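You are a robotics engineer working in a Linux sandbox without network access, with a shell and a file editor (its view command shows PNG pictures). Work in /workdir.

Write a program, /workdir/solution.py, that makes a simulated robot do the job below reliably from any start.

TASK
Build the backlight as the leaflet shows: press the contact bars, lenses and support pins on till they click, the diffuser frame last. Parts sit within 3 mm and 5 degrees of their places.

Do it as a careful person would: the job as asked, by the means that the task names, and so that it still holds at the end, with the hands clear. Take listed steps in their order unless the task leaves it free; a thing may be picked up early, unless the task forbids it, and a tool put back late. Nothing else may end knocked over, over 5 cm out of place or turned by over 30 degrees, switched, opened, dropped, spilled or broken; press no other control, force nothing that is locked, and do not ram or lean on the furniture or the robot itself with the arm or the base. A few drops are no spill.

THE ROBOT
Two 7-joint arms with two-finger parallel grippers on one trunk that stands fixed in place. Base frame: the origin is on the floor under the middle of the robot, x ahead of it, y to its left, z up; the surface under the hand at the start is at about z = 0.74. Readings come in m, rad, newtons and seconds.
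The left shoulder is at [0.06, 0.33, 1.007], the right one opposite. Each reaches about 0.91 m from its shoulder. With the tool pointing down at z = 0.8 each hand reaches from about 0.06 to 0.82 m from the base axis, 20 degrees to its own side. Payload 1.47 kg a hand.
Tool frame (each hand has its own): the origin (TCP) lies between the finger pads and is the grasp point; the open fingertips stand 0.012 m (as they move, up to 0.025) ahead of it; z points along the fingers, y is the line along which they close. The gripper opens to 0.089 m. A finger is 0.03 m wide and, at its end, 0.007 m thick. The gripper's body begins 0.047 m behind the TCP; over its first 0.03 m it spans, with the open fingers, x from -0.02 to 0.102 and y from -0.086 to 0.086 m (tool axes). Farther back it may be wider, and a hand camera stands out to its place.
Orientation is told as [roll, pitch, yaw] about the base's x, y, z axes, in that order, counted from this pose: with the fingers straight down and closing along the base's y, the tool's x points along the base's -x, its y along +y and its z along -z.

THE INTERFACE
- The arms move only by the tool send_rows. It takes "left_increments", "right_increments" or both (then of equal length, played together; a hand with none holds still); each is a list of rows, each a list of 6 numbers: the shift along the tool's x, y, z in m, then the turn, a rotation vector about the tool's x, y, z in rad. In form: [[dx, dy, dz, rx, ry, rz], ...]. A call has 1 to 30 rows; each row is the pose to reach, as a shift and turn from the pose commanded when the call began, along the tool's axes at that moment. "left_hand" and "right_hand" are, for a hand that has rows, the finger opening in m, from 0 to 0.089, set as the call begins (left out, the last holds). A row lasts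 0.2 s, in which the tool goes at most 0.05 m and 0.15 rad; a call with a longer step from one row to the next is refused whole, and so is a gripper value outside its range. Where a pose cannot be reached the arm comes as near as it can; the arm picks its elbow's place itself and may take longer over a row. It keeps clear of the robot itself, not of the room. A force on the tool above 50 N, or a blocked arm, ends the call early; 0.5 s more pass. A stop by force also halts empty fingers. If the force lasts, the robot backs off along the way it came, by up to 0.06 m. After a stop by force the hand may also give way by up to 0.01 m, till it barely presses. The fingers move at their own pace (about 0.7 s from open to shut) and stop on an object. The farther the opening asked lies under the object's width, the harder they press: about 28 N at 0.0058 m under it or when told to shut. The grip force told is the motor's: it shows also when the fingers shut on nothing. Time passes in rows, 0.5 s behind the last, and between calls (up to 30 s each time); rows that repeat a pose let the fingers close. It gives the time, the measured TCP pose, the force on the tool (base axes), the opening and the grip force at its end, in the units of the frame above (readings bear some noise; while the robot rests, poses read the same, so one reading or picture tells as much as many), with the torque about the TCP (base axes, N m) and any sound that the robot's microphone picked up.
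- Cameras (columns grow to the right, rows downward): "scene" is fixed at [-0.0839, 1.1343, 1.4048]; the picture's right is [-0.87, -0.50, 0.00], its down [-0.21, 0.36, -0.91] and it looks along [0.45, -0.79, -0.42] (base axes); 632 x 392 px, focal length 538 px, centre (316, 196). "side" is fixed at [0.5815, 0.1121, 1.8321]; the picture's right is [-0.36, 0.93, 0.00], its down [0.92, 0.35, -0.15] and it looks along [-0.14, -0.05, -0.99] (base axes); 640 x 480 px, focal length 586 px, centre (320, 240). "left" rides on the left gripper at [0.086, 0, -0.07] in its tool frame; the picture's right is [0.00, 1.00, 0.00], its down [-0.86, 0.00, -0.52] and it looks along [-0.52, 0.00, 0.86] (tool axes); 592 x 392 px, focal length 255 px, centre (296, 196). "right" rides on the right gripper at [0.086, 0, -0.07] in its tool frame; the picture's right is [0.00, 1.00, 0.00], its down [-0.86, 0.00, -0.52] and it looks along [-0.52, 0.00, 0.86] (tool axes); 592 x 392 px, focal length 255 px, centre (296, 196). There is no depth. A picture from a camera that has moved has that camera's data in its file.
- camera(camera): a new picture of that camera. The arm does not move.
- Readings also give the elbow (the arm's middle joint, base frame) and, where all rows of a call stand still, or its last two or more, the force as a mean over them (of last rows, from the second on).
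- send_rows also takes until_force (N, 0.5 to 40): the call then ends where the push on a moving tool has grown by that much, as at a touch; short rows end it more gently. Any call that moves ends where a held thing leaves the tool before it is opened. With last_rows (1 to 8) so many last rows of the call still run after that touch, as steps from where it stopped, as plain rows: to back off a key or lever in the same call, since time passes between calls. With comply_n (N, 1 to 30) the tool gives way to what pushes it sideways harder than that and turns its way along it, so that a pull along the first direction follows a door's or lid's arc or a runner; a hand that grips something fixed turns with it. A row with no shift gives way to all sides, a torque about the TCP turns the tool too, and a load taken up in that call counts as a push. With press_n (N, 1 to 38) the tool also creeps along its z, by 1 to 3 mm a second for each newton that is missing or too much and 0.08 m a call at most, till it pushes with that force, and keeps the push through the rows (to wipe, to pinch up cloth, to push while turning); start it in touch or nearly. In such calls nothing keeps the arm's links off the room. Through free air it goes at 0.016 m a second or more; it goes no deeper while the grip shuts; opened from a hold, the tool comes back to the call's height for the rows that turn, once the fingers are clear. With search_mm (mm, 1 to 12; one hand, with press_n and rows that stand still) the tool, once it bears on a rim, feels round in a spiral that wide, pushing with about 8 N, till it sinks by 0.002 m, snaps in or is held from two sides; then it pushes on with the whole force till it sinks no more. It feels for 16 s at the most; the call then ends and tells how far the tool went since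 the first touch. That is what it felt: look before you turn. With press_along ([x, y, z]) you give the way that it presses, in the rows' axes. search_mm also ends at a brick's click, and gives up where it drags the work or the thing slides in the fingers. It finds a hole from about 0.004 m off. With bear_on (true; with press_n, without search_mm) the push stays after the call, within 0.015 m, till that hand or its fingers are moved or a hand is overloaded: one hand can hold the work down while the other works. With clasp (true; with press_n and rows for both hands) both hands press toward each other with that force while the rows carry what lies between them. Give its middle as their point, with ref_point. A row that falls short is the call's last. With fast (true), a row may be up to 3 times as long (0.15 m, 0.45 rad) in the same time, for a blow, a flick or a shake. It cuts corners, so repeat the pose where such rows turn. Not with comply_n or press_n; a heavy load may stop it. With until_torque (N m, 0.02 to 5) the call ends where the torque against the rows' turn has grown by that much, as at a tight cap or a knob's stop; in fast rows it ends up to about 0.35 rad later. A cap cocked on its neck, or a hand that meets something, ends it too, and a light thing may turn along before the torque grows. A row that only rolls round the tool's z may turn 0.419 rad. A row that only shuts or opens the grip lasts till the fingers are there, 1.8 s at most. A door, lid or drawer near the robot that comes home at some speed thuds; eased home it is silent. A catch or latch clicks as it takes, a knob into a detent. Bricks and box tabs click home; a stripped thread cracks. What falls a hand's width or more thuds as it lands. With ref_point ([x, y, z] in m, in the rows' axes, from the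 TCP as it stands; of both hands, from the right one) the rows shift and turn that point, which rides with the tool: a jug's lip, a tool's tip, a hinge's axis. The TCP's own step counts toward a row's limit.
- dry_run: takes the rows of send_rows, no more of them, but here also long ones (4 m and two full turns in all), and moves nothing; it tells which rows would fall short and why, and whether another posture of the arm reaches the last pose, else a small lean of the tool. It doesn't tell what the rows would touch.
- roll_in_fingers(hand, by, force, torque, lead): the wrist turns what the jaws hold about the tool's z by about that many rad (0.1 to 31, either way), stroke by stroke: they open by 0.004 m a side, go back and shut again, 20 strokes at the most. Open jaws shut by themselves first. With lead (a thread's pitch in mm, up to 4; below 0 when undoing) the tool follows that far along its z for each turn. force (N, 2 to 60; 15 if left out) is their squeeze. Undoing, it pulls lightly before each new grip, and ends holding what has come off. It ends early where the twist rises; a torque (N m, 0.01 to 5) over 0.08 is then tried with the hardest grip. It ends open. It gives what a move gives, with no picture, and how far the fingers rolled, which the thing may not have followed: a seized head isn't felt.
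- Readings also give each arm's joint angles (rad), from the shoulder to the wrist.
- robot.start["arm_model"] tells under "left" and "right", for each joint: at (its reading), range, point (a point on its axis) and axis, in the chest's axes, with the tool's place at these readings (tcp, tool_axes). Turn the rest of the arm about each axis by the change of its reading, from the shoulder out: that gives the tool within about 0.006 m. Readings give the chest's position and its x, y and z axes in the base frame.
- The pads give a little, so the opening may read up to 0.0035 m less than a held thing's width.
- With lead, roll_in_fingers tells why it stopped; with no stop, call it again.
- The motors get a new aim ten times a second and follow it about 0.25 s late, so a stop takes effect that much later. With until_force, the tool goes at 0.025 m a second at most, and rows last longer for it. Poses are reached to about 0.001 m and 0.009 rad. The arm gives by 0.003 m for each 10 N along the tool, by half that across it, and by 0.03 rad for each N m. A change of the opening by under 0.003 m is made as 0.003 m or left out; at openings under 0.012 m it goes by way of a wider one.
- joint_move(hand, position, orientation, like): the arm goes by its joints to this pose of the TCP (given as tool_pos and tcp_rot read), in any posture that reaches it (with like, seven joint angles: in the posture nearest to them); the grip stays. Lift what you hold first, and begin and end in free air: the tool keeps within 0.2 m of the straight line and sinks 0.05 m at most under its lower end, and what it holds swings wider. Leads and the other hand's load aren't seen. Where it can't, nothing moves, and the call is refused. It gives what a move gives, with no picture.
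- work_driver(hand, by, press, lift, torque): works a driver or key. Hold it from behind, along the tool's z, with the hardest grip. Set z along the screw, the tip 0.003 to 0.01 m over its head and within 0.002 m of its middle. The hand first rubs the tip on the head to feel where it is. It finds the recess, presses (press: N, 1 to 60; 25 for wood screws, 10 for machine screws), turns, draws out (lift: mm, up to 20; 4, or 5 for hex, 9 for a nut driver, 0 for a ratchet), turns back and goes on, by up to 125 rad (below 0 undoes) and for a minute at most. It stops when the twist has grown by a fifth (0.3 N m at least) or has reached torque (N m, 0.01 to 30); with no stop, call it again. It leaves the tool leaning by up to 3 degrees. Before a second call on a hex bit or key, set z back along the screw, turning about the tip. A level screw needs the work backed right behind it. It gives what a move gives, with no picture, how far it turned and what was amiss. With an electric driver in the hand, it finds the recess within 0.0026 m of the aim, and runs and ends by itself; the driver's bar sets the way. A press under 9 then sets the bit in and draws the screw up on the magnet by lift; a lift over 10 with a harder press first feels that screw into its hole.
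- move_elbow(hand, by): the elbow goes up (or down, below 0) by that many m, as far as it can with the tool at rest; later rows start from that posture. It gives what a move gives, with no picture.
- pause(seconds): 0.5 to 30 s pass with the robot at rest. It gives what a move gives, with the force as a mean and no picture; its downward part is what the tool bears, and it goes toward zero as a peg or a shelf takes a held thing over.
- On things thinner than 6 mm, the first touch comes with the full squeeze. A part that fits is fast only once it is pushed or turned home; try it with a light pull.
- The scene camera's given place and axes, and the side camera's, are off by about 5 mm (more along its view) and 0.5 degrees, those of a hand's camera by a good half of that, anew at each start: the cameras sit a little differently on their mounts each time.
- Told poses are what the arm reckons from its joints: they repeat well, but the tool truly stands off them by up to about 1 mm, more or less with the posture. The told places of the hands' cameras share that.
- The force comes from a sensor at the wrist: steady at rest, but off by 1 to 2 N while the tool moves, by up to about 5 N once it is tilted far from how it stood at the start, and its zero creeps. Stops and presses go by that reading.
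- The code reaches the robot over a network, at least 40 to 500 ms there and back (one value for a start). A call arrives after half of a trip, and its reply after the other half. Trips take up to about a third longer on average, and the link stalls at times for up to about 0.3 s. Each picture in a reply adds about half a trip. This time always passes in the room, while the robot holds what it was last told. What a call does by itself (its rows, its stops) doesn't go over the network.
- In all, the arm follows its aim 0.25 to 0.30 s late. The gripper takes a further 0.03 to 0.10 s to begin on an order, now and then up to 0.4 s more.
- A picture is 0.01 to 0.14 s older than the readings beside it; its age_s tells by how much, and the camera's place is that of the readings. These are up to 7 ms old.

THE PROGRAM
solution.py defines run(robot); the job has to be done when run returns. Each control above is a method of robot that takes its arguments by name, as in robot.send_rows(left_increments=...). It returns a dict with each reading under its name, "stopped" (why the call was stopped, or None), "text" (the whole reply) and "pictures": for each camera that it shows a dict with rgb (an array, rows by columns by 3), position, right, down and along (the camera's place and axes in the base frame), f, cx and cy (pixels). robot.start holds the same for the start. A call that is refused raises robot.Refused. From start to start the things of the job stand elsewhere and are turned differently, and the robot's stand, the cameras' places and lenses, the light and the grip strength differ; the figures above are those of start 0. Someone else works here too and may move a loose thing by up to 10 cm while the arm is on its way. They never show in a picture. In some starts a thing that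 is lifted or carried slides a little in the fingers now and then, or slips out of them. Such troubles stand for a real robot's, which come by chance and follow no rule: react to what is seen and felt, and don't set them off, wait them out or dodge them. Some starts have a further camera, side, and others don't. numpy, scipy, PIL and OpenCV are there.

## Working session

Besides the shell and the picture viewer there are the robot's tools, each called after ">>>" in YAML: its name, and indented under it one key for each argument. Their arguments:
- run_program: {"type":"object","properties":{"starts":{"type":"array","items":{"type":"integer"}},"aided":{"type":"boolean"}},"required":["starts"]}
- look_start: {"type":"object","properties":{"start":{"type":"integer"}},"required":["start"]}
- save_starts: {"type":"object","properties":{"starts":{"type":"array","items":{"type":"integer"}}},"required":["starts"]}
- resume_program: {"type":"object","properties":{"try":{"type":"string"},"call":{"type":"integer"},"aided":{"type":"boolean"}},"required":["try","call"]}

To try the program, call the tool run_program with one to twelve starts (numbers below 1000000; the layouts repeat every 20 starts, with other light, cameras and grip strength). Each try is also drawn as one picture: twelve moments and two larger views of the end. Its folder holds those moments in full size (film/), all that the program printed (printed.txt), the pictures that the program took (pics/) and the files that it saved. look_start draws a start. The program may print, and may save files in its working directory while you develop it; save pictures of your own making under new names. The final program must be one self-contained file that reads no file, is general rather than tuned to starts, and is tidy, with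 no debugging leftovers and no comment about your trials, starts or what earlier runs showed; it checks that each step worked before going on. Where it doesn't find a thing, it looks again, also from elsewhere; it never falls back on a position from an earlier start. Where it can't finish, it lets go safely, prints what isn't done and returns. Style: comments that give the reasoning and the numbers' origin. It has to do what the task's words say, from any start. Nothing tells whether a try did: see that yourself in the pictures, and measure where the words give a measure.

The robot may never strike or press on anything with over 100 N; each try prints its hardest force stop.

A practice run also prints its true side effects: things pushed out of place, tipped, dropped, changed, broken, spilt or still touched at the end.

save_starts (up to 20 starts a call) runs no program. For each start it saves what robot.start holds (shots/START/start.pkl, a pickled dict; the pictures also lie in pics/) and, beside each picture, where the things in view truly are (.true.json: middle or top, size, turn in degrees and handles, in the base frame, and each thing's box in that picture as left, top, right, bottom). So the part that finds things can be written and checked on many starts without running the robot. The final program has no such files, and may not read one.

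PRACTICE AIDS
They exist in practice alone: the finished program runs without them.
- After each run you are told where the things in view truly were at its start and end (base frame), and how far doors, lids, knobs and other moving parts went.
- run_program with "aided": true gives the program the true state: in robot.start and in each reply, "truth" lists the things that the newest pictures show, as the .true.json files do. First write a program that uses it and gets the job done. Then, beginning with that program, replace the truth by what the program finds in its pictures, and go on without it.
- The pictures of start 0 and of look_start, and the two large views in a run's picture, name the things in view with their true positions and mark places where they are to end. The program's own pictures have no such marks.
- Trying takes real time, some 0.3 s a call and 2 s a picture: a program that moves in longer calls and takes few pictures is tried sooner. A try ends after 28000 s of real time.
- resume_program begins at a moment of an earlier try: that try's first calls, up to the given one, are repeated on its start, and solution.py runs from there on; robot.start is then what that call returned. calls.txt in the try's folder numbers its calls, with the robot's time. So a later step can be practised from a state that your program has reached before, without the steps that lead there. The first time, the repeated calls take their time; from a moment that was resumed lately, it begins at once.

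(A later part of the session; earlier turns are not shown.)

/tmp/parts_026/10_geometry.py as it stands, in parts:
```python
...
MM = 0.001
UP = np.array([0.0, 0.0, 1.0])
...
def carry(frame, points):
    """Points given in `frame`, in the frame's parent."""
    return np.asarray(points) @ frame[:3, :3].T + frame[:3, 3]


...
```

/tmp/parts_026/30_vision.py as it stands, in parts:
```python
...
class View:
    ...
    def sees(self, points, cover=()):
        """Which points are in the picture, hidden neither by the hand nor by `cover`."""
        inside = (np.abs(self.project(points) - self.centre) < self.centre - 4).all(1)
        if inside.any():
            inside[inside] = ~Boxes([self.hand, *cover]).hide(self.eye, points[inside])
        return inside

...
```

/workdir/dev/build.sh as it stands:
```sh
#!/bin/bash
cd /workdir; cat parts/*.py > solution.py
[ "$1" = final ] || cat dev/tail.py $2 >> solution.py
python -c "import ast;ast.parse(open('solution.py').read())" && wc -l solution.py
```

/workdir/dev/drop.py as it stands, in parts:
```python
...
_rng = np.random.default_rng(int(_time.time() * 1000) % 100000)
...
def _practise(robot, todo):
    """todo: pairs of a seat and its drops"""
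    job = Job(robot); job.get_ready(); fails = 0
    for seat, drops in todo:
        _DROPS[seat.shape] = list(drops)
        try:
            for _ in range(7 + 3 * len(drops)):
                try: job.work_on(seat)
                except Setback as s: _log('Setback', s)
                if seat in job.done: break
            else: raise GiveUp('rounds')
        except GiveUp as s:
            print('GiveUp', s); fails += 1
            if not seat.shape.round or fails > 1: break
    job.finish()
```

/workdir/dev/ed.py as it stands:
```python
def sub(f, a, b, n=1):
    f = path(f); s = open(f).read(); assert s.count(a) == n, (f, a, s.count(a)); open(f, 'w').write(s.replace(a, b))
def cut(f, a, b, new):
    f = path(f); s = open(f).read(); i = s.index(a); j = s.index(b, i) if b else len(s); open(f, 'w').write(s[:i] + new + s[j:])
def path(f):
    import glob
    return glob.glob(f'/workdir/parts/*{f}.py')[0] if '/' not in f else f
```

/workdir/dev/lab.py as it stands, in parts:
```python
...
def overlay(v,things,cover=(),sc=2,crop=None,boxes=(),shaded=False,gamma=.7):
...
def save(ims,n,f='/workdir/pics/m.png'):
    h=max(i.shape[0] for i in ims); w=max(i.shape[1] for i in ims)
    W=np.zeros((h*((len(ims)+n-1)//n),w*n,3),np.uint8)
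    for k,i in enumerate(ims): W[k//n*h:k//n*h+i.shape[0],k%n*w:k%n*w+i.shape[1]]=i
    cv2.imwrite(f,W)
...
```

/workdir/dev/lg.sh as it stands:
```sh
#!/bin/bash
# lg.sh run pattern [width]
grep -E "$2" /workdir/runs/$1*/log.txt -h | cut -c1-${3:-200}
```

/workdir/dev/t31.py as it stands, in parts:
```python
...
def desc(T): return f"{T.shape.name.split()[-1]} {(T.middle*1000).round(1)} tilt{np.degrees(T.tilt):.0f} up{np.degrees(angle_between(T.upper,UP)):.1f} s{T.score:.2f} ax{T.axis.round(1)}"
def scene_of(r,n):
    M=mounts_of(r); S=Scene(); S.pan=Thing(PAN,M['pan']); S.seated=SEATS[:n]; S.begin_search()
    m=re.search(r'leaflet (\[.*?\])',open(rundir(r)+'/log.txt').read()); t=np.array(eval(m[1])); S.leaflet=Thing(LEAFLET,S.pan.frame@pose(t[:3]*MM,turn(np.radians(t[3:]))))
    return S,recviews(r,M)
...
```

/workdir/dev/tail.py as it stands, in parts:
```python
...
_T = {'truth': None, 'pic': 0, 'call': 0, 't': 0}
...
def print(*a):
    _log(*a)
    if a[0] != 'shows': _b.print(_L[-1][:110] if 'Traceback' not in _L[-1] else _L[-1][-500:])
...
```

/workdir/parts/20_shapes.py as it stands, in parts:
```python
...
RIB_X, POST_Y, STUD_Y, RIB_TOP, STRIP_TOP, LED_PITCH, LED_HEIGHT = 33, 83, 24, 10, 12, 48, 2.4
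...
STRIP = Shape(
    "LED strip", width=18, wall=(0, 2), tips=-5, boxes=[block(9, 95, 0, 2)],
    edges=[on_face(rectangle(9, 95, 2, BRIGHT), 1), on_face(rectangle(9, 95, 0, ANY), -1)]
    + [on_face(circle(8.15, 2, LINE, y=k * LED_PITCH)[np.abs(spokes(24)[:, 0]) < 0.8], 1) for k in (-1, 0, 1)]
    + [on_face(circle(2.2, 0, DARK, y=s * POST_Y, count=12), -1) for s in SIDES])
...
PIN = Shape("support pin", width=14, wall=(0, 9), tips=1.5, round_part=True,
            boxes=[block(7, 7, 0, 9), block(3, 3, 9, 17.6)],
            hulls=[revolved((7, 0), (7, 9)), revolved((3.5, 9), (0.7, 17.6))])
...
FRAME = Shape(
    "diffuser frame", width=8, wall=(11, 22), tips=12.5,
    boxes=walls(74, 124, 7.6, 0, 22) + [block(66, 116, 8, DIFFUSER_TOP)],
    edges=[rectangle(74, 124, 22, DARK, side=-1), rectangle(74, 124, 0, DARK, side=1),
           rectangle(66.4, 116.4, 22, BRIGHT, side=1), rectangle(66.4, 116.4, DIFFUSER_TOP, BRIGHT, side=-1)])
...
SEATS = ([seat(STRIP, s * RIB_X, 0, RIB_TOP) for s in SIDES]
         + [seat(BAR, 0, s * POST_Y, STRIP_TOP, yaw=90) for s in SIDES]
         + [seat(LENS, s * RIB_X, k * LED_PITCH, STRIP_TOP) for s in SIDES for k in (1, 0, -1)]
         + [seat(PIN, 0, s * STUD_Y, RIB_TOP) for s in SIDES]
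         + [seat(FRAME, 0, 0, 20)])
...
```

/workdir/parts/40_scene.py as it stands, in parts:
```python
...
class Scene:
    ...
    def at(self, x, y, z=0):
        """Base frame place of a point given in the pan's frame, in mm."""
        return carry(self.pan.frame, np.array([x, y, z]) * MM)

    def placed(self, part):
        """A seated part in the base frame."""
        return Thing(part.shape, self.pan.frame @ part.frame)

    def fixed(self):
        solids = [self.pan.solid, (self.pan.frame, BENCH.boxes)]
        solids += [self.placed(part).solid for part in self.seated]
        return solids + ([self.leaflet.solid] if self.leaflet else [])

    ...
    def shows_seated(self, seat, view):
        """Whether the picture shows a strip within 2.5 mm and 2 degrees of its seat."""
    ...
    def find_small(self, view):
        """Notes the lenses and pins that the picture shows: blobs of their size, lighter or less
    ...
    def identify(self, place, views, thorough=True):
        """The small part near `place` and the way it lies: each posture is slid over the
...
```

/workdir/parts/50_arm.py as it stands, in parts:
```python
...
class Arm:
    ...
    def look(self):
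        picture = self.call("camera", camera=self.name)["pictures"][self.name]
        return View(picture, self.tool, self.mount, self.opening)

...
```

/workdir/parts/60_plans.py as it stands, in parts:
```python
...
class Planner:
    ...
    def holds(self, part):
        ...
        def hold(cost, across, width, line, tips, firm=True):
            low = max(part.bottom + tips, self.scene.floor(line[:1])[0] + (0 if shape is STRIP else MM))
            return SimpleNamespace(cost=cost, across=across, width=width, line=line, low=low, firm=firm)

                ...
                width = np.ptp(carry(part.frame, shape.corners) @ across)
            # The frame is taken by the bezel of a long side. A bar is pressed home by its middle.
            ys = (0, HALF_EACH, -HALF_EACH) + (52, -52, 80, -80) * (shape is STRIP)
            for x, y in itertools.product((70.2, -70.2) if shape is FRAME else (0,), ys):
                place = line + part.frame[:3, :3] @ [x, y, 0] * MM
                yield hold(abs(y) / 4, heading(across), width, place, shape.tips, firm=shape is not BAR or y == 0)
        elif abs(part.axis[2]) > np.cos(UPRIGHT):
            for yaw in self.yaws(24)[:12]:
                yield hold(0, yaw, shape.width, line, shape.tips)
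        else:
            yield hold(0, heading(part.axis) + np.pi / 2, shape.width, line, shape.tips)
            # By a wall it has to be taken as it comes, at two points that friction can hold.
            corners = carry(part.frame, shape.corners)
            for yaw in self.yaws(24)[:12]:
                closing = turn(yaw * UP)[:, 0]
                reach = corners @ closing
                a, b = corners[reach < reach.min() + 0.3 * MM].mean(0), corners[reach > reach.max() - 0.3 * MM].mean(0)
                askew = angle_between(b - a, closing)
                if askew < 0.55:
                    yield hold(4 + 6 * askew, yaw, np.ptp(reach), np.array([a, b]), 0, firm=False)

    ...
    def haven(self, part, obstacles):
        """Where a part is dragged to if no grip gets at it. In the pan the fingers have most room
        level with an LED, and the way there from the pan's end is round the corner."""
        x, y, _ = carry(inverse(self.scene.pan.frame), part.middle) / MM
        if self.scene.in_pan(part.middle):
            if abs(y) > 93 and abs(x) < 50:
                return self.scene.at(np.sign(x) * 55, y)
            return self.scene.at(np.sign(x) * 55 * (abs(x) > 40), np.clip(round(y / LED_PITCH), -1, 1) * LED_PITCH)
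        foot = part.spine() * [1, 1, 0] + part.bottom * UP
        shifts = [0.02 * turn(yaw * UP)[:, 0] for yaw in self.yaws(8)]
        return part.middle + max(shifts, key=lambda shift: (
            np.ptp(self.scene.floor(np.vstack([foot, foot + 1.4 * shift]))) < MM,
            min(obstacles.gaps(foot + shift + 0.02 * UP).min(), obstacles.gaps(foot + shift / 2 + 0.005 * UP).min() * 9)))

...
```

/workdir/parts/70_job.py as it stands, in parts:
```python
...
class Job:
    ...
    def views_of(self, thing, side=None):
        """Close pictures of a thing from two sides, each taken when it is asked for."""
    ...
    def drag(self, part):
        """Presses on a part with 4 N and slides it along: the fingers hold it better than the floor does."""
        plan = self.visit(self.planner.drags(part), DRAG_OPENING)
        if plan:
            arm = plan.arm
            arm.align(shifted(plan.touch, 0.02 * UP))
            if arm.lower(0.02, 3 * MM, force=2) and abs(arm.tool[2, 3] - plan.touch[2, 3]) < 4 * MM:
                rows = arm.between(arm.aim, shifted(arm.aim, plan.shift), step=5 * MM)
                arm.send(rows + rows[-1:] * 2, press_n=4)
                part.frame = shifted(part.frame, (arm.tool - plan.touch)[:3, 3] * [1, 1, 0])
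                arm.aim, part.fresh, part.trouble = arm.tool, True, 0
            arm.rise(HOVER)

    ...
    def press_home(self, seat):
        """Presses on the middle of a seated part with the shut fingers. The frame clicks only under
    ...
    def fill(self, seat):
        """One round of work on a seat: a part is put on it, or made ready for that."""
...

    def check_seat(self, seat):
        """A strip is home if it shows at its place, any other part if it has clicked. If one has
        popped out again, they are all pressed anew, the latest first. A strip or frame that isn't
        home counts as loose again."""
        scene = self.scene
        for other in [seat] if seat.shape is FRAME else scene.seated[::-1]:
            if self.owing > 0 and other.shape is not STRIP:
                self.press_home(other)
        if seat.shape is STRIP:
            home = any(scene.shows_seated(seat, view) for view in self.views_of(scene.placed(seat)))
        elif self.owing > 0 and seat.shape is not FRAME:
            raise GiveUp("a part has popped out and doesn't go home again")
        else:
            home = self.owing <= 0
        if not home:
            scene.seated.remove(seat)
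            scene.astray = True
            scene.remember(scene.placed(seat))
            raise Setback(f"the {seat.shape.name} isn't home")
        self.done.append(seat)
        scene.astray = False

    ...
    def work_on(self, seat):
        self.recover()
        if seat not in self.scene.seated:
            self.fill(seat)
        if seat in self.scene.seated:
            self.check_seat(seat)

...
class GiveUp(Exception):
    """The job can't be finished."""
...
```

```bash
cd /workdir; python - <<'E'
exec(open('dev/ed.py').read())
cut('job','    def check_seat(self, seat):','        if not home:','''    def press_anew(self):
        """If a part has popped out again, they are all pressed anew, the latest first."""
        for seat in self.scene.seated[::-1]:
            if self.owing > 0 and seat.shape is not STRIP:
                self.press_home(seat)
        if self.owing > 0:
            raise GiveUp("a part has popped out and doesn't go home again")

    def check_seat(self, seat):
        """A strip is home if it shows at its place, any other part if it has clicked. A strip or
        frame that isn't home counts as loose again."""
        scene = self.scene
        if seat.shape is STRIP:
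            home = any(scene.shows_seated(seat, view) for view in self.views_of(scene.placed(seat)))
        else:
            self.press_home(seat) if seat.shape is FRAME else self.press_anew()
            home = self.owing <= 0
''')
sub('job','''            self.press_home(seat) if seat.shape is FRAME else self.press_anew()
            home = self.owing <= 0
''','''            if seat.shape is FRAME:
                self.press_home(seat)
            else:
                self.press_anew()
            home = self.owing <= 0
''')
sub('job','''        if seat not in self.scene.seated:
            self.fill(seat)''','''        if seat not in self.scene.seated:
            self.press_anew()
            self.fill(seat)''')
sub('job','''        """Presses on a part with 4 N and slides it along: the fingers hold it better than the floor does."""''',
'''        """Presses on a part with 4 N and slides it along: the fingers hold it better than the floor
        does. If it jams, the hand gives way before it can pry a seated part off."""''')
sub('job','press_n=4)','press_n=4, comply_n=7)')
sub('plans','''            if abs(y) > 93 and abs(x) < 50:
                return self.scene.at(np.sign(x) * 55, y)
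            return self.scene.at(np.sign(x) * 55 * (abs(x) > 40), np.clip(round(y / LED_PITCH), -1, 1) * LED_PITCH)''',
'''            if abs(y) > 93 and abs(x) < 55.5:
                return self.scene.at(np.sign(x) * 61, y)
            x = np.sign(x) * (58 if abs(y) > 70 else 55) * (abs(x) > 40)
            return self.scene.at(x, np.clip(round(y / LED_PITCH), -1, 1) * LED_PITCH)''')
sub('plans','''                yield hold(0, yaw, shape.width, line, shape.tips)
        else:''','''                yield hold(0, yaw, shape.width, line, shape.tips)
                if shape is PIN:
                    # In a narrow place the fingers may get only at its spike, 1.5 mm over its foot.
                    spike = carry(part.frame, np.outer(np.linspace(10.5, 17.5, 15) * MM, UP))
                    yield hold(SPIKE, yaw, 6 * MM, spike, 10.5 * MM, firm=False)
        else:''')
sub('plans','hold(SPIKE,','hold(2,')
E
cat > dev/d7.py <<'E'
def _run(robot):
    P = [(-58, 24), (57, -48), (12, -60), (-57, -70)]
    P = [P[k] for k in _rng.permutation(4)]
    _practise(robot, [(s, []) for s in SEATS[:2]] + [(SEATS[10], P[:2]), (SEATS[11], P[2:])])
E
sed -i 's/for _ in range(7 + 3 \* len(drops))/for _ in range(4 + 3 * len(drops))/' dev/drop.py
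cat >> dev/drop.py <<'E'
_find = Job.find
def _short_find(job, shape):
    """dev: give up a hopeless search early, to save real time"""
    t0 = _T['t']; look = Job.look_over
    def limited(j, *a):
        if _T['t'] - t0 > 250: raise GiveUp('search too long')
        return look(j, *a)
    Job.look_over = limited
    try: return _find(job, shape)
    finally: Job.look_over = look
Job.find = _short_find
E
dev/build.sh dev "dev/drop.py dev/d7.py"; python dev/t35.py 10 "[(PIN,0,0),(PIN,90,90),(PIN,90,0)]"
```

```text
2660 solution.py
support pin 0 0
      -84 -80 -58 -55 -51 -33 -15 -10   0  10  15  33  51  55  58  80  84
   0    e   e   e   e   e   .   e   e   e   e   e   .   e   e   e   e   e
  12    e   e   e   e   e   .   e   .   .   .   e   .   e   e   e   e   e
  24    e   e   e   e   e   e   e   .   .   .   e   e   e   e   e   e   e
  45    e   e   e   e   e   .   e   e   e   e   e   .   e   e   e   e   e
  62    e   e   e   e   e   .   e   e   e   e   e   .   e   e   e   e   e
  80    e   e   e   e   .   .   .   .   .   .   .   .   .   e   e   e   e
 102    e   .   e   e   e   e   e   e   e   e   e   e   e   e   e   .   e
 108    .   .   X   X   e   e   e   e   e   e   e   e   e   X   X   .   .
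180.7621304988861
support pin 90 90
      -84 -80 -58 -55 -51 -33 -15 -10   0  10  15  33  51  55  58  80  84
   0    e   e   X   e   e   .   e   e   t   e   e   .   e   e   X   e   e
  12    e   e   X   X   X   .   e   e   e   e   e   .   X   X   X   e   e
  24    e   e   X   X   X   t   e   .   .   .   e   t   X   X   X   e   e
  45    e   e   X   X   X   .   e   e   t   e   e   .   X   X   X   e   e
  62    e   e   X   X   X   .   X   X   e   X   X   .   X   X   X   e   e
  80    e   e   X   X   .   .   .   .   .   .   .   .   .   X   X   e   e
 102    .   .   X   X   X   .   X   X   X   X   X   .   X   X   X   .   .
 108    .   .   X   X   X   X   X   X   X   X   X   X   X   X   X   .   .
101.71447992324829
support pin 90 0
      -84 -80 -58 -55 -51 -33 -15 -10   0  10  15  33  51  55  58  80  84
   0    e   e   e   e   .   .   e   e   e   e   .   .   e   .   e   t   t
  12    e   e   X   X   .   .   e   .   .   .   .   .   X   .   e   t   t
  24    e   e   X   X   .   e   .   .   .   .   .   e   X   .   e   t   t
  45    e   e   e   e   .   .   e   e   e   e   .   .   e   .   e   t   t
  62    e   e   X   X   .   e   X   X   e   X   .   e   X   .   e   t   t
  80    e   e   X   X   .   .   .   .   .   .   .   .   X   .   X   t   t
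 102    e   .   X   X   X   X   X   X   X   X   X   X   X   .   X   .   t
 108    .   .   X   X   X   X   X   X   X   X   X   X   X   .   X   .   t
85.29206085205078
```

>>> run_program:
  starts: [163]
  aided: true

```text
start 163: the program ran to its end; ended at 943 s after 452 calls; force stops 0; side effects: none; picture: runs/029_start163/film.png
truly, at the start (base frame, m): led strip middle [0.306, -0.095, 0.761], turned -90.0 degrees; led strip middle [0.354, -0.095, 0.761], turned -90.0 degrees; led lens middle [0.473, -0.295, 0.754], turned -90.0 degrees; led lens middle [0.473, -0.35, 0.754], turned -90.0 degrees; led lens middle [0.563, -0.351, 0.754], turned 88.0 degrees; led lens middle [0.317, -0.316, 0.754], turned 131.0 degrees; led lens middle [0.563, -0.469, 0.754], turned -27.0 degrees; led lens middle [0.528, -0.405, 0.754], turned -90.0 degrees; support pin middle [0.403, -0.31, 0.759], turned -90.0 degrees; contact bar middle [0.33, 0.225, 0.755], turned -90.0 degrees; support pin middle [0.434, -0.339, 0.757], turned 39.0 degrees; contact bar middle [0.33, 0.155, 0.755], turned -90.0 degrees; diffuser frame middle [0.483, 0.193, 0.761], turned -90.0 degrees; backlight pan middle [0.473, -0.095, 0.764], turned -90.0 degrees; backlight work board middle [0.428, -0.075, 0.766], turned -90.0 degrees; backlight leaflet middle [0.737, -0.059, 0.873], turned -84.0 degrees
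truly, at the end (base frame, m): led strip middle [0.439, -0.096, 0.762], turned -90.0 degrees; led strip middle [0.505, -0.095, 0.762], turned -90.0 degrees; led lens middle [0.473, -0.295, 0.754], turned -90.0 degrees; led lens middle [0.473, -0.35, 0.754], turned -90.0 degrees; led lens middle [0.563, -0.351, 0.754], turned 89.0 degrees; led lens middle [0.317, -0.316, 0.754], turned 131.0 degrees; led lens middle [0.563, -0.469, 0.754], turned -28.0 degrees; led lens middle [0.528, -0.405, 0.754], turned -90.0 degrees; support pin middle [0.472, -0.072, 0.769], turned -90.0 degrees; contact bar middle [0.33, 0.225, 0.755], turned -90.0 degrees; support pin middle [0.462, -0.152, 0.76], turned -115.0 degrees; contact bar middle [0.33, 0.155, 0.755], turned -90.0 degrees; diffuser frame middle [0.483, 0.193, 0.761], turned -90.0 degrees; backlight pan middle [0.472, -0.096, 0.764], turned -90.0 degrees; backlight work board middle [0.428, -0.075, 0.766], turned -90.0 degrees
[450 p97 937s] GiveUp search too long
[452 p97 943s] Not fitted: 2 x contact bar, 6 x lens, 1 x support pin, 1 x diffuser frame.
```

```bash
cd /workdir; dev/lg.sh 029 "DROP|Setback|plan [rl]|picked|SEATED|REFUSED|  drag|pop|thud|GiveUp" 150 | grep -v "on purpose" | sed -e 's/TRUE.*//; s/ release.*//' | tail -n +7 | cut -c1-120
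```

```text
[97 p21 184s]   plan right stand [-11, 0] open23 grip [441.0, -337.0, 778.0] yaw-140 lean0
[103 p22 193s]   picked [-15.8, 0.0, 19.7, 127.3, -0.0, 127.3] w 0.0134
[120 p24 226s]   plan right seat [0, 0] open23 grip [314.0, -70.0, 778.0] yaw-255 lean0
[130 p25 238s]   picked [0.3, 0.0, 26.3, 142.9, -109.5, 0.0] w 0.0141
[131 p25 239s] DROP pin [417.3, -165.2, 797.7] t0 h-15.2 rel [-56.0, -71.0, 47.0]
[157 p30 304s]   plan right relay [-11, -6] open11 grip [430.0, -162.0, 791.0] yaw-165 lean-6
[163 p31 312s]   picked [-9.6, 0.0, 38.3, -177.4, -23.4, 9.3] w 0.0032
[180 p33 346s]   plan right seat [0, 0] open23 grip [350.0, -94.0, 778.0] yaw-270 lean0
[186 p34 354s]   picked [0.1, 0.0, 27.1, 127.3, -127.2, 0.0] w 0.0141
[187 p34 356s] DROP pin [486.1, -155.2, 796.8] t0 h-0.2 rel [12.0, -61.0, 46.0]
[296 p60 655s]   plan right seat [0, 0] open23 grip [404.0, -310.0, 777.0] yaw-90 lean0
[302 p61 663s]   picked [0.1, 0.0, 26.7, 127.2, 127.3, 0.0] w 0.0141
[312 p62 681s] SEATED pin [473.6, -70.7, 765.5] t0 h-0.0  
[450 p97 937s] GiveUp search too long
```

```bash
cd /workdir; dev/lg.sh 029 "look_over|confirm" 170 | sed -n '8,30p' | sed 's/TRUE//'; cat dev/t31.py | head -30; cat parts/30_vision.py
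```

```text
[176 p33 330s] confirm pin [349.4, -94.5, 754.3] t0 h14.7 -> pin [349.5, -94.3, 755.7] t0 h0.0 s0.81   pin err[0.5, 0.7, 0.9] t0 y-72.0
[194 p35 365s] look_over True frame[484,194]
[197 p36 374s] look_over True 
[204 p38 386s] confirm pin [439.5, -8.8, 769.9] t90 h47.5 -> None   pin err[-20.6, 145.3, 9.9] t126 y-115.0
[212 p40 407s] confirm pin [443.0, -48.7, 767.4] t0 h0.0 -> None   pin err[-20.0, 102.3, 11.6] t126 y-115.0
[220 p42 428s] confirm pin [443.4, -96.5, 767.4] t0 h0.0 -> None   pin err[-19.6, 54.5, 11.7] t126 y-115.0
[228 p44 450s] confirm pin [443.5, -144.2, 767.3] t0 h0.0 -> None   pin err[-19.5, 6.8, 11.5] t126 y-115.0
[236 p46 474s] confirm pin [507.4, -92.4, 767.2] t0 h0.0 -> None   pin err[44.4, 58.6, 11.5] t126 y-115.0
[244 p48 496s] confirm pin [507.5, -140.5, 767.1] t0 h0.0 -> None   pin err[44.5, 10.5, 11.3] t126 y-115.0
[252 p50 520s] confirm pin [512.0, -50.1, 767.9] t0 h0.0 -> None   pin err[49.0, 100.9, 12.2] t126 y-115.0
[260 p52 541s] confirm pin [446.4, -162.4, 769.6] t90 h-90.3 -> None   pin err[-16.6, -15.6, 9.6] t126 y-115.0
[268 p54 564s] confirm pin [446.5, -13.0, 769.9] t90 h92.1 -> None   pin err[-16.7, 142.2, 9.9] t126 y-115.0
[276 p56 590s] confirm lens [532.5, -214.7, 762.7] t94 h99.0 -> pin [537.5, -217.4, 757.6] t90 h92.8 s0.51   pin err[74.3, -62.2, -2.4] t126 y-115.0
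[284 p58 615s] confirm pin [537.5, -217.4, 757.6] t90 h92.8 -> None   pin err[74.3, -62.2, -2.4] t126 y-115.0
[292 p60 639s] confirm pin [403.9, -311.4, 754.6] t0 h0.0 -> pin [403.6, -310.0, 755.3] t0 h0.0 s0.72   pin err[0.6, 0.0, 0.6] t0 y-90.0
[320 p64 692s] confirm lens [560.8, -350.5, 754.4] t180 h180.0 -> lens [563.4, -350.9, 755.5] t0 h0.0 s0.70   lens err[0.4, 0.1, 1.5] t0 y89.0
[328 p66 706s] confirm lens [473.3, -295.9, 754.6] t0 h0.0 -> lens [473.6, -294.9, 755.7] t0 h0.0 s0.72   lens err[0.6, 0.1, 1.7] t0 y-90.0
[336 p68 719s] confirm lens [473.9, -349.4, 754.5] t180 h180.0 -> lens [473.5, -350.0, 755.6] t0 h0.0 s0.73   lens err[0.5, -0.0, 1.6] t0 y-90.0
[344 p70 734s] confirm lens [529.2, -405.7, 755.3] t0 h0.0 -> lens [528.5, -404.8, 755.5] t0 h0.0 s0.74   lens err[0.5, 0.2, 1.5] t0 y-90.0
[352 p72 749s] confirm lens [563.9, -469.2, 755.7] t0 h0.0 -> lens [563.3, -469.2, 756.0] t0 h0.0 s0.82   lens err[0.3, -0.2, 2.0] t0 y-28.0
[360 p74 766s] confirm lens [317.4, -317.5, 754.5] t0 h0.0 -> lens [317.7, -315.9, 756.2] t0 h0.0 s0.83   lens err[0.7, 0.1, 2.2] t0 y131.0
[366 p75 778s] look_over True lens[563,-351] lens[474,-295] lens[474,-350] lens[529,-405] lens[563,-469] lens[318,-316] bar[330,224]
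[369 p76 783s] look_over True 
exec(open('/workdir/dev/lab.py').read())
def desc(T): return f"{T.shape.name.split()[-1]} {(T.middle*1000).round(1)} tilt{np.degrees(T.tilt):.0f} up{np.degrees(angle_between(T.upper,UP)):.1f} s{T.score:.2f} ax{T.axis.round(1)}"
def scene_of(r,n):
    M=mounts_of(r); S=Scene(); S.pan=Thing(PAN,M['pan']); S.seated=SEATS[:n]; S.begin_search()
    m=re.search(r'leaflet (\[.*?\])',open(rundir(r)+'/log.txt').read()); t=np.array(eval(m[1])); S.leaflet=Thing(LEAFLET,S.pan.frame@pose(t[:3]*MM,turn(np.radians(t[3:]))))
    return S,recviews(r,M)
if __name__=='__main__':
  for r,n,ks,sh in (('020_start115',3,(25,26,34,36,40,47),BAR),('020_start119',12,(78,79,80),FRAME)):
    for k in ks:
        S,V=scene_of(r,n); S.astray=True; t0=time.time(); v=V[k-1]; S.find_long(v,FRAME); sh is BAR and S.find_long(v,BAR)
        print(r,k,f'{time.time()-t0:.1f}s','LOOSE',[desc(t) for t in S.loose if t.shape is sh],'HUNCH',[desc(t) for t in S.leads(sh)[:2]])
    t=(S.candidates(sh) or S.leads(sh))[0]; t0=time.time(); p=S.confirm(t,[V[ks[-2]-1],V[ks[-1]-1]]); print(time.time()-t0); print('confirm',p and desc(p))
  S,V=scene_of('020_start112',12)
  for k in (105,109):
    v=V[k-1]; P=Thing(FRAME,v.tool@pose(np.array([-.3,-70.2,37.2])*MM,turn(np.radians([127.3,-127.3,0])))); s=S.fit_held(P,v); print(k,s,desc(P),[t for t in v.truth if 'frame' in t['name']][0]['centre'])


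# ---------------------------------------------------------------- pictures and edge fits

# Slope of brightness (its share a pixel) from which on an edge counts as clear; the cameras'
# grain makes about a fifth of this.
CLEAR_EDGE = 0.08


def lookup(image, pixels):
    """Values of the image at pixel positions of shape (rows, columns, 2)."""
    pixels = pixels.astype(np.float32)
    return cv2.remap(image, pixels[..., 0], pixels[..., 1], cv2.INTER_LINEAR, borderMode=cv2.BORDER_REPLICATE)


class View:
    """A hand camera's picture, with the camera's pose and the hand as it stood."""

    def __init__(self, picture, tool, mount, opening):
        self.rgb = np.asarray(picture["rgb"], np.float32)
        self.camera = tool @ mount
        self.focal, self.centre = picture["f"], np.array([picture["cx"], picture["cy"]]) - 0.5
        self.tool, self.hand = tool, (tool, hand_boxes(opening, grow=1.5)[IN_SIGHT])
        self.fingers = Thing(finger_outline(opening), tool)
        smooth = cv2.GaussianBlur(self.rgb, (0, 0), 0.6)
        self.slopes = [cv2.Sobel(smooth, -1, dx, 1 - dx, ksize=1) / 2 for dx in (1, 0)]
        self.grey_slopes = np.dstack([slope.mean(2) for slope in self.slopes])
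        self.level = cv2.GaussianBlur(self.rgb.mean(2), (0, 0), 2) + 10

    @property
    def eye(self):
        return self.camera[:3, 3]

    def local(self, points):
        return (points - self.eye) @ self.camera[:3, :3]

    def project(self, points):
        local = self.local(points)
        return self.focal * local[..., :2] / np.maximum(local[..., 2:], 1e-3) + self.centre

    def sees(self, points, cover=()):
        """Which points are in the picture, hidden neither by the hand nor by `cover`."""
        inside = (np.abs(self.project(points) - self.centre) < self.centre - 4).all(1)
        if inside.any():
            inside[inside] = ~Boxes([self.hand, *cover]).hide(self.eye, points[inside])
        return inside

    def colours(self, points):
        return lookup(self.rgb, self.project(points)[None])[0]

    def outline(self, thing):
        """Edge rows, in the thing's frame, of the outline of its convex pieces."""
        toward = unit(self.eye - thing.frame[:3, 3]) @ thing.frame[:3, :3]
        if thing.shape is LENS and thing.tilt > np.radians(165):
            return [LENS_UNDERSIDE]
        rings = []
        for hull in thing.shape.hulls:
            pixels = self.project(carry(thing.frame, hull)).astype(np.float32)
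            order = cv2.convexHull(pixels, clockwise=True, returnPoints=False).ravel()
            order = np.r_[order, order[0]]
            rings.append((hull[order], pixels[order]))
        rows = [rim for rim, face in FACES.get(thing.shape, ()) if toward @ face > 0.25]
        for points, pixels in rings:
            run = np.r_[0, np.cumsum(np.linalg.norm(np.diff(pixels, axis=0), axis=1))]
            at = np.linspace(0, run[-1], int(np.clip(run[-1] / 2, 8, 120)), endpoint=False)
            k = np.searchsorted(run, at, side="right") - 1
            share = ((at - run[k]) / (run[k + 1] - run[k]))[:, None]
            samples = points[k] + share * (points[k + 1] - points[k])
            ring = edge_rows(samples / MM, unit(points[k + 1] - points[k]), thing.shape.look, 0 * samples)
            for _, other in rings:
                if other is not pixels:
                    spots = self.project(carry(thing.frame, ring[:, :3]))
                    ring = ring[[cv2.pointPolygonTest(other, tuple(spot), True) < -0.3 for spot in spots]]
            rows.append(ring)
        return rows

    def edges(self, thing, cover=(), shaded=False):
        """The thing's edge samples that should show: points, inward picture normals, looks."""
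        rows = np.vstack([thing.shape.edges, *self.outline(thing)])
        axes = thing.frame[:3, :3]
        points = carry(thing.frame, rows[:, :3])
        shows = np.sum((rows[:, 6:9] @ axes.T) * (self.eye - points), 1) >= 0
        if thing is not self.fingers:
            shows &= self.sees(points, cover if thing.shape.hulls else [*cover, thing.solid])
        rows, points = rows[shows], points[shows]
        along = unit(self.project(points + 1e-4 * rows[:, 3:6] @ axes.T) - self.project(points))
        return points, along[:, ::-1] * [1, -1], np.full(len(rows), ANY) if shaded else rows[:, 9]

    def response(self, pixels, normals, looks):
        """How strongly each sample's edge shows at its row of pixel positions, in grey a pixel."""
        normals = normals[:, None].astype(np.float32)

        def across(where, rows):
            return np.sum(lookup(self.grey_slopes, where) * normals[rows], -1)

        strength = np.zeros(pixels.shape[:2], np.float32)
        step, line, either = np.abs(looks) == 1, looks == LINE, looks == ANY
        if step.any():
            strength[step] = looks[step, None] * across(pixels[step], step)
        if line.any():
            strength[line] = (across(pixels[line] + 0.9 * normals[line], line)
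                              - across(pixels[line] - 0.9 * normals[line], line)) / 2
        if either.any():
            # A change of colour along the edge belongs to some other edge that crosses it.
            right, down = (lookup(slope, pixels[either]) for slope in self.slopes)
            nx, ny = normals[either][..., :1], normals[either][..., 1:]
            strength[either] = (np.sqrt(np.mean((right * nx + down * ny) ** 2, -1))
                                - 0.7 * np.sqrt(np.mean((right * ny - down * nx) ** 2, -1)))
        return strength

    def match(self, points, normals, looks, reach):
        """For each sample: how far (px) along its normal the edge lies, and how clear it is."""
        offsets = np.arange(-reach - 0.5, reach + 0.6, 0.5)
        pixels = self.project(points)[:, None]
        profile = self.response(pixels + offsets[:, None] * normals[:, None], normals, looks)
        profile /= lookup(self.level, pixels)
        before, peak, after = profile[:, :-2], profile[:, 1:-1], profile[:, 2:]
        # Of two edges in reach the nearer one wins, unless it is much weaker.
        worth = np.sqrt(np.maximum(peak, 0)) * np.exp(-0.5 * (offsets[1:-1] / reach) ** 2)
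        worth[(peak < before) | (peak < after)] = 0
        best = np.arange(len(points)), worth.argmax(1)
        bend = np.minimum(before[best] - 2 * peak[best] + after[best], -1e-9)
        fine = np.clip(0.25 * (before[best] - after[best]) / bend, -0.25, 0.25)
        return offsets[1:-1][best[1]] + fine, np.tanh(peak[best] / CLEAR_EDGE) * (worth[best] > 0)


def support(thing, views, cover=(), shaded=False):
    """The share of the thing's edges that the pictures bear out to within about 0.7 px."""
    found = [np.zeros(0)]
    for view in views:
        points, normals, looks = view.edges(thing, cover, shaded)
        if len(points):
            offset, clear = view.match(points, normals, looks, 2)
            found.append(clear * np.exp(-0.5 * (offset / 0.7) ** 2))
    found = np.concatenate(found)
    # A few samples fit anything, so they count as if there were 25 at least.
    return float(found.sum() / max(len(found), 25))


def slide(thing, views, shifts, cover=(), shaded=False):
    """How well the thing's edges lie on the pictures' for each of the given shifts."""
    total, count = np.zeros(len(shifts)), 0
    for view in views:
        points, normals, looks = view.edges(thing, cover, shaded)
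        if len(points):
            every = slice(None, None, 1 + len(points) // 150)
            pixels = view.project(points[every, None] + shifts)
            strength = view.response(pixels, normals[every], looks[every]) / lookup(view.level, pixels)
            total += np.tanh(np.maximum(strength, 0) / (2 * CLEAR_EDGE)).sum(0)
            count += len(pixels)
    return total / max(count, 25)


def freedom(x=0, y=0, z=0, roll=0, pitch=0, yaw=0, axes=np.eye(3)):
    """The ways that a fit may move a thing, as twists of the size that is to be expected:
    shifts (mm) along and turns (degrees) about the given axes."""
    sizes = np.r_[np.array([x, y, z]) * MM, np.radians([roll, pitch, yaw])]
    return (np.kron(np.eye(2), axes.T) * sizes[:, None])[sizes > 0]


def fit(loose, views, cover=(), shaded=False, mount_freedom=np.zeros((0, 6)), reaches=(4, 3, 2, 2)):
    """Moves things (pairs of a thing and its freedom) till their edges lie on the pictures'.
    With mount_freedom the camera's mount, shared by the views, is fitted too; the outline of
    the open fingers, whose place is known, then counts as well."""
    ways = [way for _, way in loose] + [mount_freedom]
    ends = np.cumsum([0] + [len(way) for way in ways])
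    spans = [slice(a, b) for a, b in zip(ends, ends[1:])]
    frames, cameras = [thing.frame for thing, _ in loose], [view.camera for view in views]
    amounts = np.zeros(ends[-1])
    for reach in reaches:
        rows, misses, weights = [], [], []
        for view in views:
            known = [(view.fingers, freedom(), slice(0))] if len(mount_freedom) else []
            for thing, way, span in [(*pair, span) for pair, span in zip(loose, spans)] + known:
                points, normals, looks = view.edges(thing, cover, shaded)
                if not len(points):
                    continue
                miss, clear = view.match(points, normals, looks, reach)
                # Change of the picture position along the normal for a shift of the point.
                local = view.local(points)
                slope = np.column_stack([normals, -np.sum(normals * local[:, :2], 1) / local[:, 2]])
                slope *= view.focal / local[:, 2:]
                world = slope @ view.camera[:3, :3].T
                row = np.zeros((len(points), len(amounts)))
                row[:, span] = np.hstack([world, np.cross(points - thing.frame[:3, 3], world)]) @ way.T
                row[:, spans[-1]] = -np.hstack([slope, np.cross(local, slope)]) @ mount_freedom.T
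                rows.append(row), misses.append(miss), weights.append(clear)
        if not rows:
            return
        rows, misses, weights = np.vstack(rows), np.concatenate(misses), np.concatenate(weights)
        step = np.zeros(len(amounts))
        for _ in range(4):
            # Cauchy weights drop samples that caught some other edge; neighbouring samples
            # err alike, so each counts as if it were 1 px unsure.
            weight = weights / (1 + ((misses - rows @ step) / (0.25 * reach)) ** 2)
            step = np.linalg.solve(rows.T @ (rows * weight[:, None]) + np.eye(len(step)),
                                   rows.T @ (weight * misses) - amounts)
        amounts += step
        for (thing, way), span, frame in zip(loose, spans, frames):
            thing.frame = twisted(frame, amounts[span] @ way)
        for view, camera in zip(views, cameras):
            view.camera = camera @ twisted(np.eye(4), amounts[spans[-1]] @ mount_freedom)


def settle(thing, views, span, way, cover=(), shaded=False, heights=(0,)):
    """Looks for the thing within `span` of its pose, fits it there and gives the support."""
    steps = np.linspace(-span, span, 2 * int(np.clip(span / MM, 3, 15)) + 1)
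    shifts = grid(steps, steps, heights)
    thing.frame = shifted(thing.frame, shifts[slide(thing, views, shifts, cover, shaded).argmax()])
    fit([(thing, way)], views, cover, shaded)
    return support(thing, views, cover, shaded)


def centre_on_fingers(views):
    """Shifts the views' camera in its mount till the open fingers show where they are. It may
    be off by 5 mm across its view and by twice that along it."""
    across, along = np.arange(-6, 6.1, 1) * MM, np.arange(-12, 12.1, 1) * MM
    shifts = grid(across, across, along)
    scores = sum(slide(view.fingers, [view], -shifts @ view.camera[:3, :3].T) for view in views)
    for view in views:
        view.camera = view.camera @ pose(shifts[scores.argmax()])
```

```bash
cd /workdir; sed -n '272,335p' parts/40_scene.py
```

```text
    # Loose parts

    def begin_search(self):
        """Counts the whole bench as unseen; the board is the likelier place for a part."""
        local = grid(np.arange(*SEARCH_XS, 15), np.arange(*SEARCH_YS, 15), [0])
        spots = carry(self.pan.frame, local * MM)
        spots[:, 2] = self.floor(spots) + 7 * MM
        free = Boxes(self.fixed()).gaps(spots) > 4 * MM
        off_board = np.maximum(0, np.maximum([BOARD_XS[0], BOARD_YS[0]] - local[:, :2],
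                                             local[:, :2] - [BOARD_XS[1], BOARD_YS[1]])).max(1)
        self.spots, self.worth = spots[free], np.where(off_board < 45, 1, 0.2)[free]
        self.blanks = []

    def unseen(self, around):
        """The places not yet seen, and their worth for a part that is expected near `around`."""
        spots, worth = self.spots[self.worth > 0], self.worth[self.worth > 0]
        return spots, worth * np.where(np.linalg.norm((spots - around)[:, :2], axis=1) < 0.25, 1, 0.15)

    def doubt(self, place):
        """A part may have been moved, or have fallen, to anywhere within 13 cm of this place."""
        self.worth[np.linalg.norm((self.spots - place)[:, :2], axis=1) < 0.13] = 2

    def take_in(self, view):
        """Notes all loose things that the picture shows, and drops those that it shows to be gone."""
        self.loose = [thing for thing in self.loose if not self.is_gone(thing, view)]
        for shape in (FRAME, STRIP, BAR):
            if sum(part.shape is shape for part in self.seated) < sum(part.shape is shape for part in SEATS):
                self.find_long(view, shape)
        self.find_small(view)
        near = (self.worth > 0) & (np.linalg.norm(self.spots - view.eye, axis=1) < SIGHT)
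        near[near] = view.sees(self.spots[near], self.fixed())
        self.worth[near] = 0

    def is_gone(self, thing, view):
        """Whether the picture shows the thing's place well, but not the thing."""
        cover = self.solids(but=thing)
        near = np.linalg.norm(thing.middle - view.eye) < (0.8 if thing.shape.round else 1.3) * SIGHT
        if not near or self.share_in_view(thing, view, cover) < 0.75:
            return False
        return settle(Thing(thing.shape, thing.frame), [view], 0.004, resting_freedom(thing), cover) < FOUND - 0.15

    @staticmethod
    def share_in_view(thing, view, cover):
        """The share of a thing's upper face that the picture would show."""
        low, high = thing.shape.corners.min(0), thing.shape.corners.max(0)
        points = carry(thing.frame, grid(*np.linspace(low, high, 5).T[:2], [(low[2] + high[2]) / 2]))
        points[:, 2] = carry(thing.frame, thing.shape.corners)[:, 2].max()
        return view.sees(points, cover).mean()

    def candidates(self, shape):
        """The sighted things that may be a part of this shape, the most promising first. From
        afar a lens and a pin can be mistaken for each other."""
        things = [thing for thing in self.loose
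                  if thing.shape is shape or (shape.round and thing.shape.round and not thing.seen)]
        return sorted(things, key=lambda thing: (thing.trouble, thing.shape is not shape, not thing.fresh,
                                                 distance(thing.frame, self.pan.frame) - thing.score))

    def leads(self, shape):
        """The hunches that may be a part of this shape, the strongest first."""
        things = [thing for thing in self.hunches if thing.shape is shape or (shape.round and thing.shape.round)]
        return sorted(things, key=lambda thing: -thing.score)

    def sighted(self, part, coloured):
        """Notes a fit from a search picture as a part or as a hunch."""
```

```bash
cd /workdir; cat > dev/t48.py <<'E'
exec(open('/workdir/dev/t31.py').read().split("if __name__")[0])
S,V=scene_of('029',2); S.astray=True
c=np.array([.4625,-.1515,.760]); ims=[]
for k in (35,36,37,41,42,43,44,52):
    v=V[k-1]; ims.append(overlay(v,[],sc=4,crop=(c,45),gamma=1.3))
    t0=time.time(); S.hunches=[]; S.loose=[]; S.find_small(v)
    print(k,np.round(np.linalg.norm(v.eye-c),3),v.sees(c[None]+4*MM*UP,S.fixed()),[desc(t)[:45] for t in S.hunches+S.loose if np.linalg.norm(t.middle-c)<.015],len(S.hunches), '| direct',desc(S.identify(c,[v],False)))
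save(ims,4)
for a,b in ((43,44),(41,42),(51,52)): print(desc(S.identify(c,[V[a-1],V[b-1]])))
E
python dev/t48.py
```

```text
35 0.239 [ True] ['pin [ 467.1 -150.3  757.6] tilt0 up0.0 s0.42 '] 9 | direct pin [ 467.1 -150.5  757.6] tilt0 up0.0 s0.42 ax[0. 0. 1.]
36 0.297 [ True] [] 3 | direct pin [ 464.  -152.6  760. ] tilt90 up90.0 s0.42 ax[-0.  1.  0.]
37 0.157 [False] [] 3 | direct lens [ 456.5 -157.5  757.6] tilt0 up0.0 s0.00 ax[0. 0. 1.]
41 0.138 [ True] [] 7 | direct pin [ 456.9 -149.6  760.1] tilt90 up90.0 s0.29 ax[-0.  1.  0.]
42 0.17 [ True] [] 5 | direct pin [ 467.7 -150.9  757.6] tilt0 up0.0 s0.38 ax[0. 0. 1.]
43 0.151 [ True] [] 5 | direct pin [ 466.  -153.2  757.5] tilt0 up0.0 s0.43 ax[0. 0. 1.]
44 0.151 [ True] [] 8 | direct lens [ 466.2 -148.6  757.5] tilt0 up0.0 s0.40 ax[0. 0. 1.]
52 0.162 [ True] [] 5 | direct lens [ 464.8 -148.6  757.6] tilt0 up0.0 s0.29 ax[0. 0. 1.]
pin [ 468.3 -153.   759.8] tilt90 up90.0 s0.33 ax[-1.   0.3  0. ]
pin [ 467.8 -149.8  757.8] tilt0 up0.0 s0.34 ax[0. 0. 1.]
pin [ 467.6 -151.9  757. ] tilt0 up0.0 s0.32 ax[0. 0. 1.]
```

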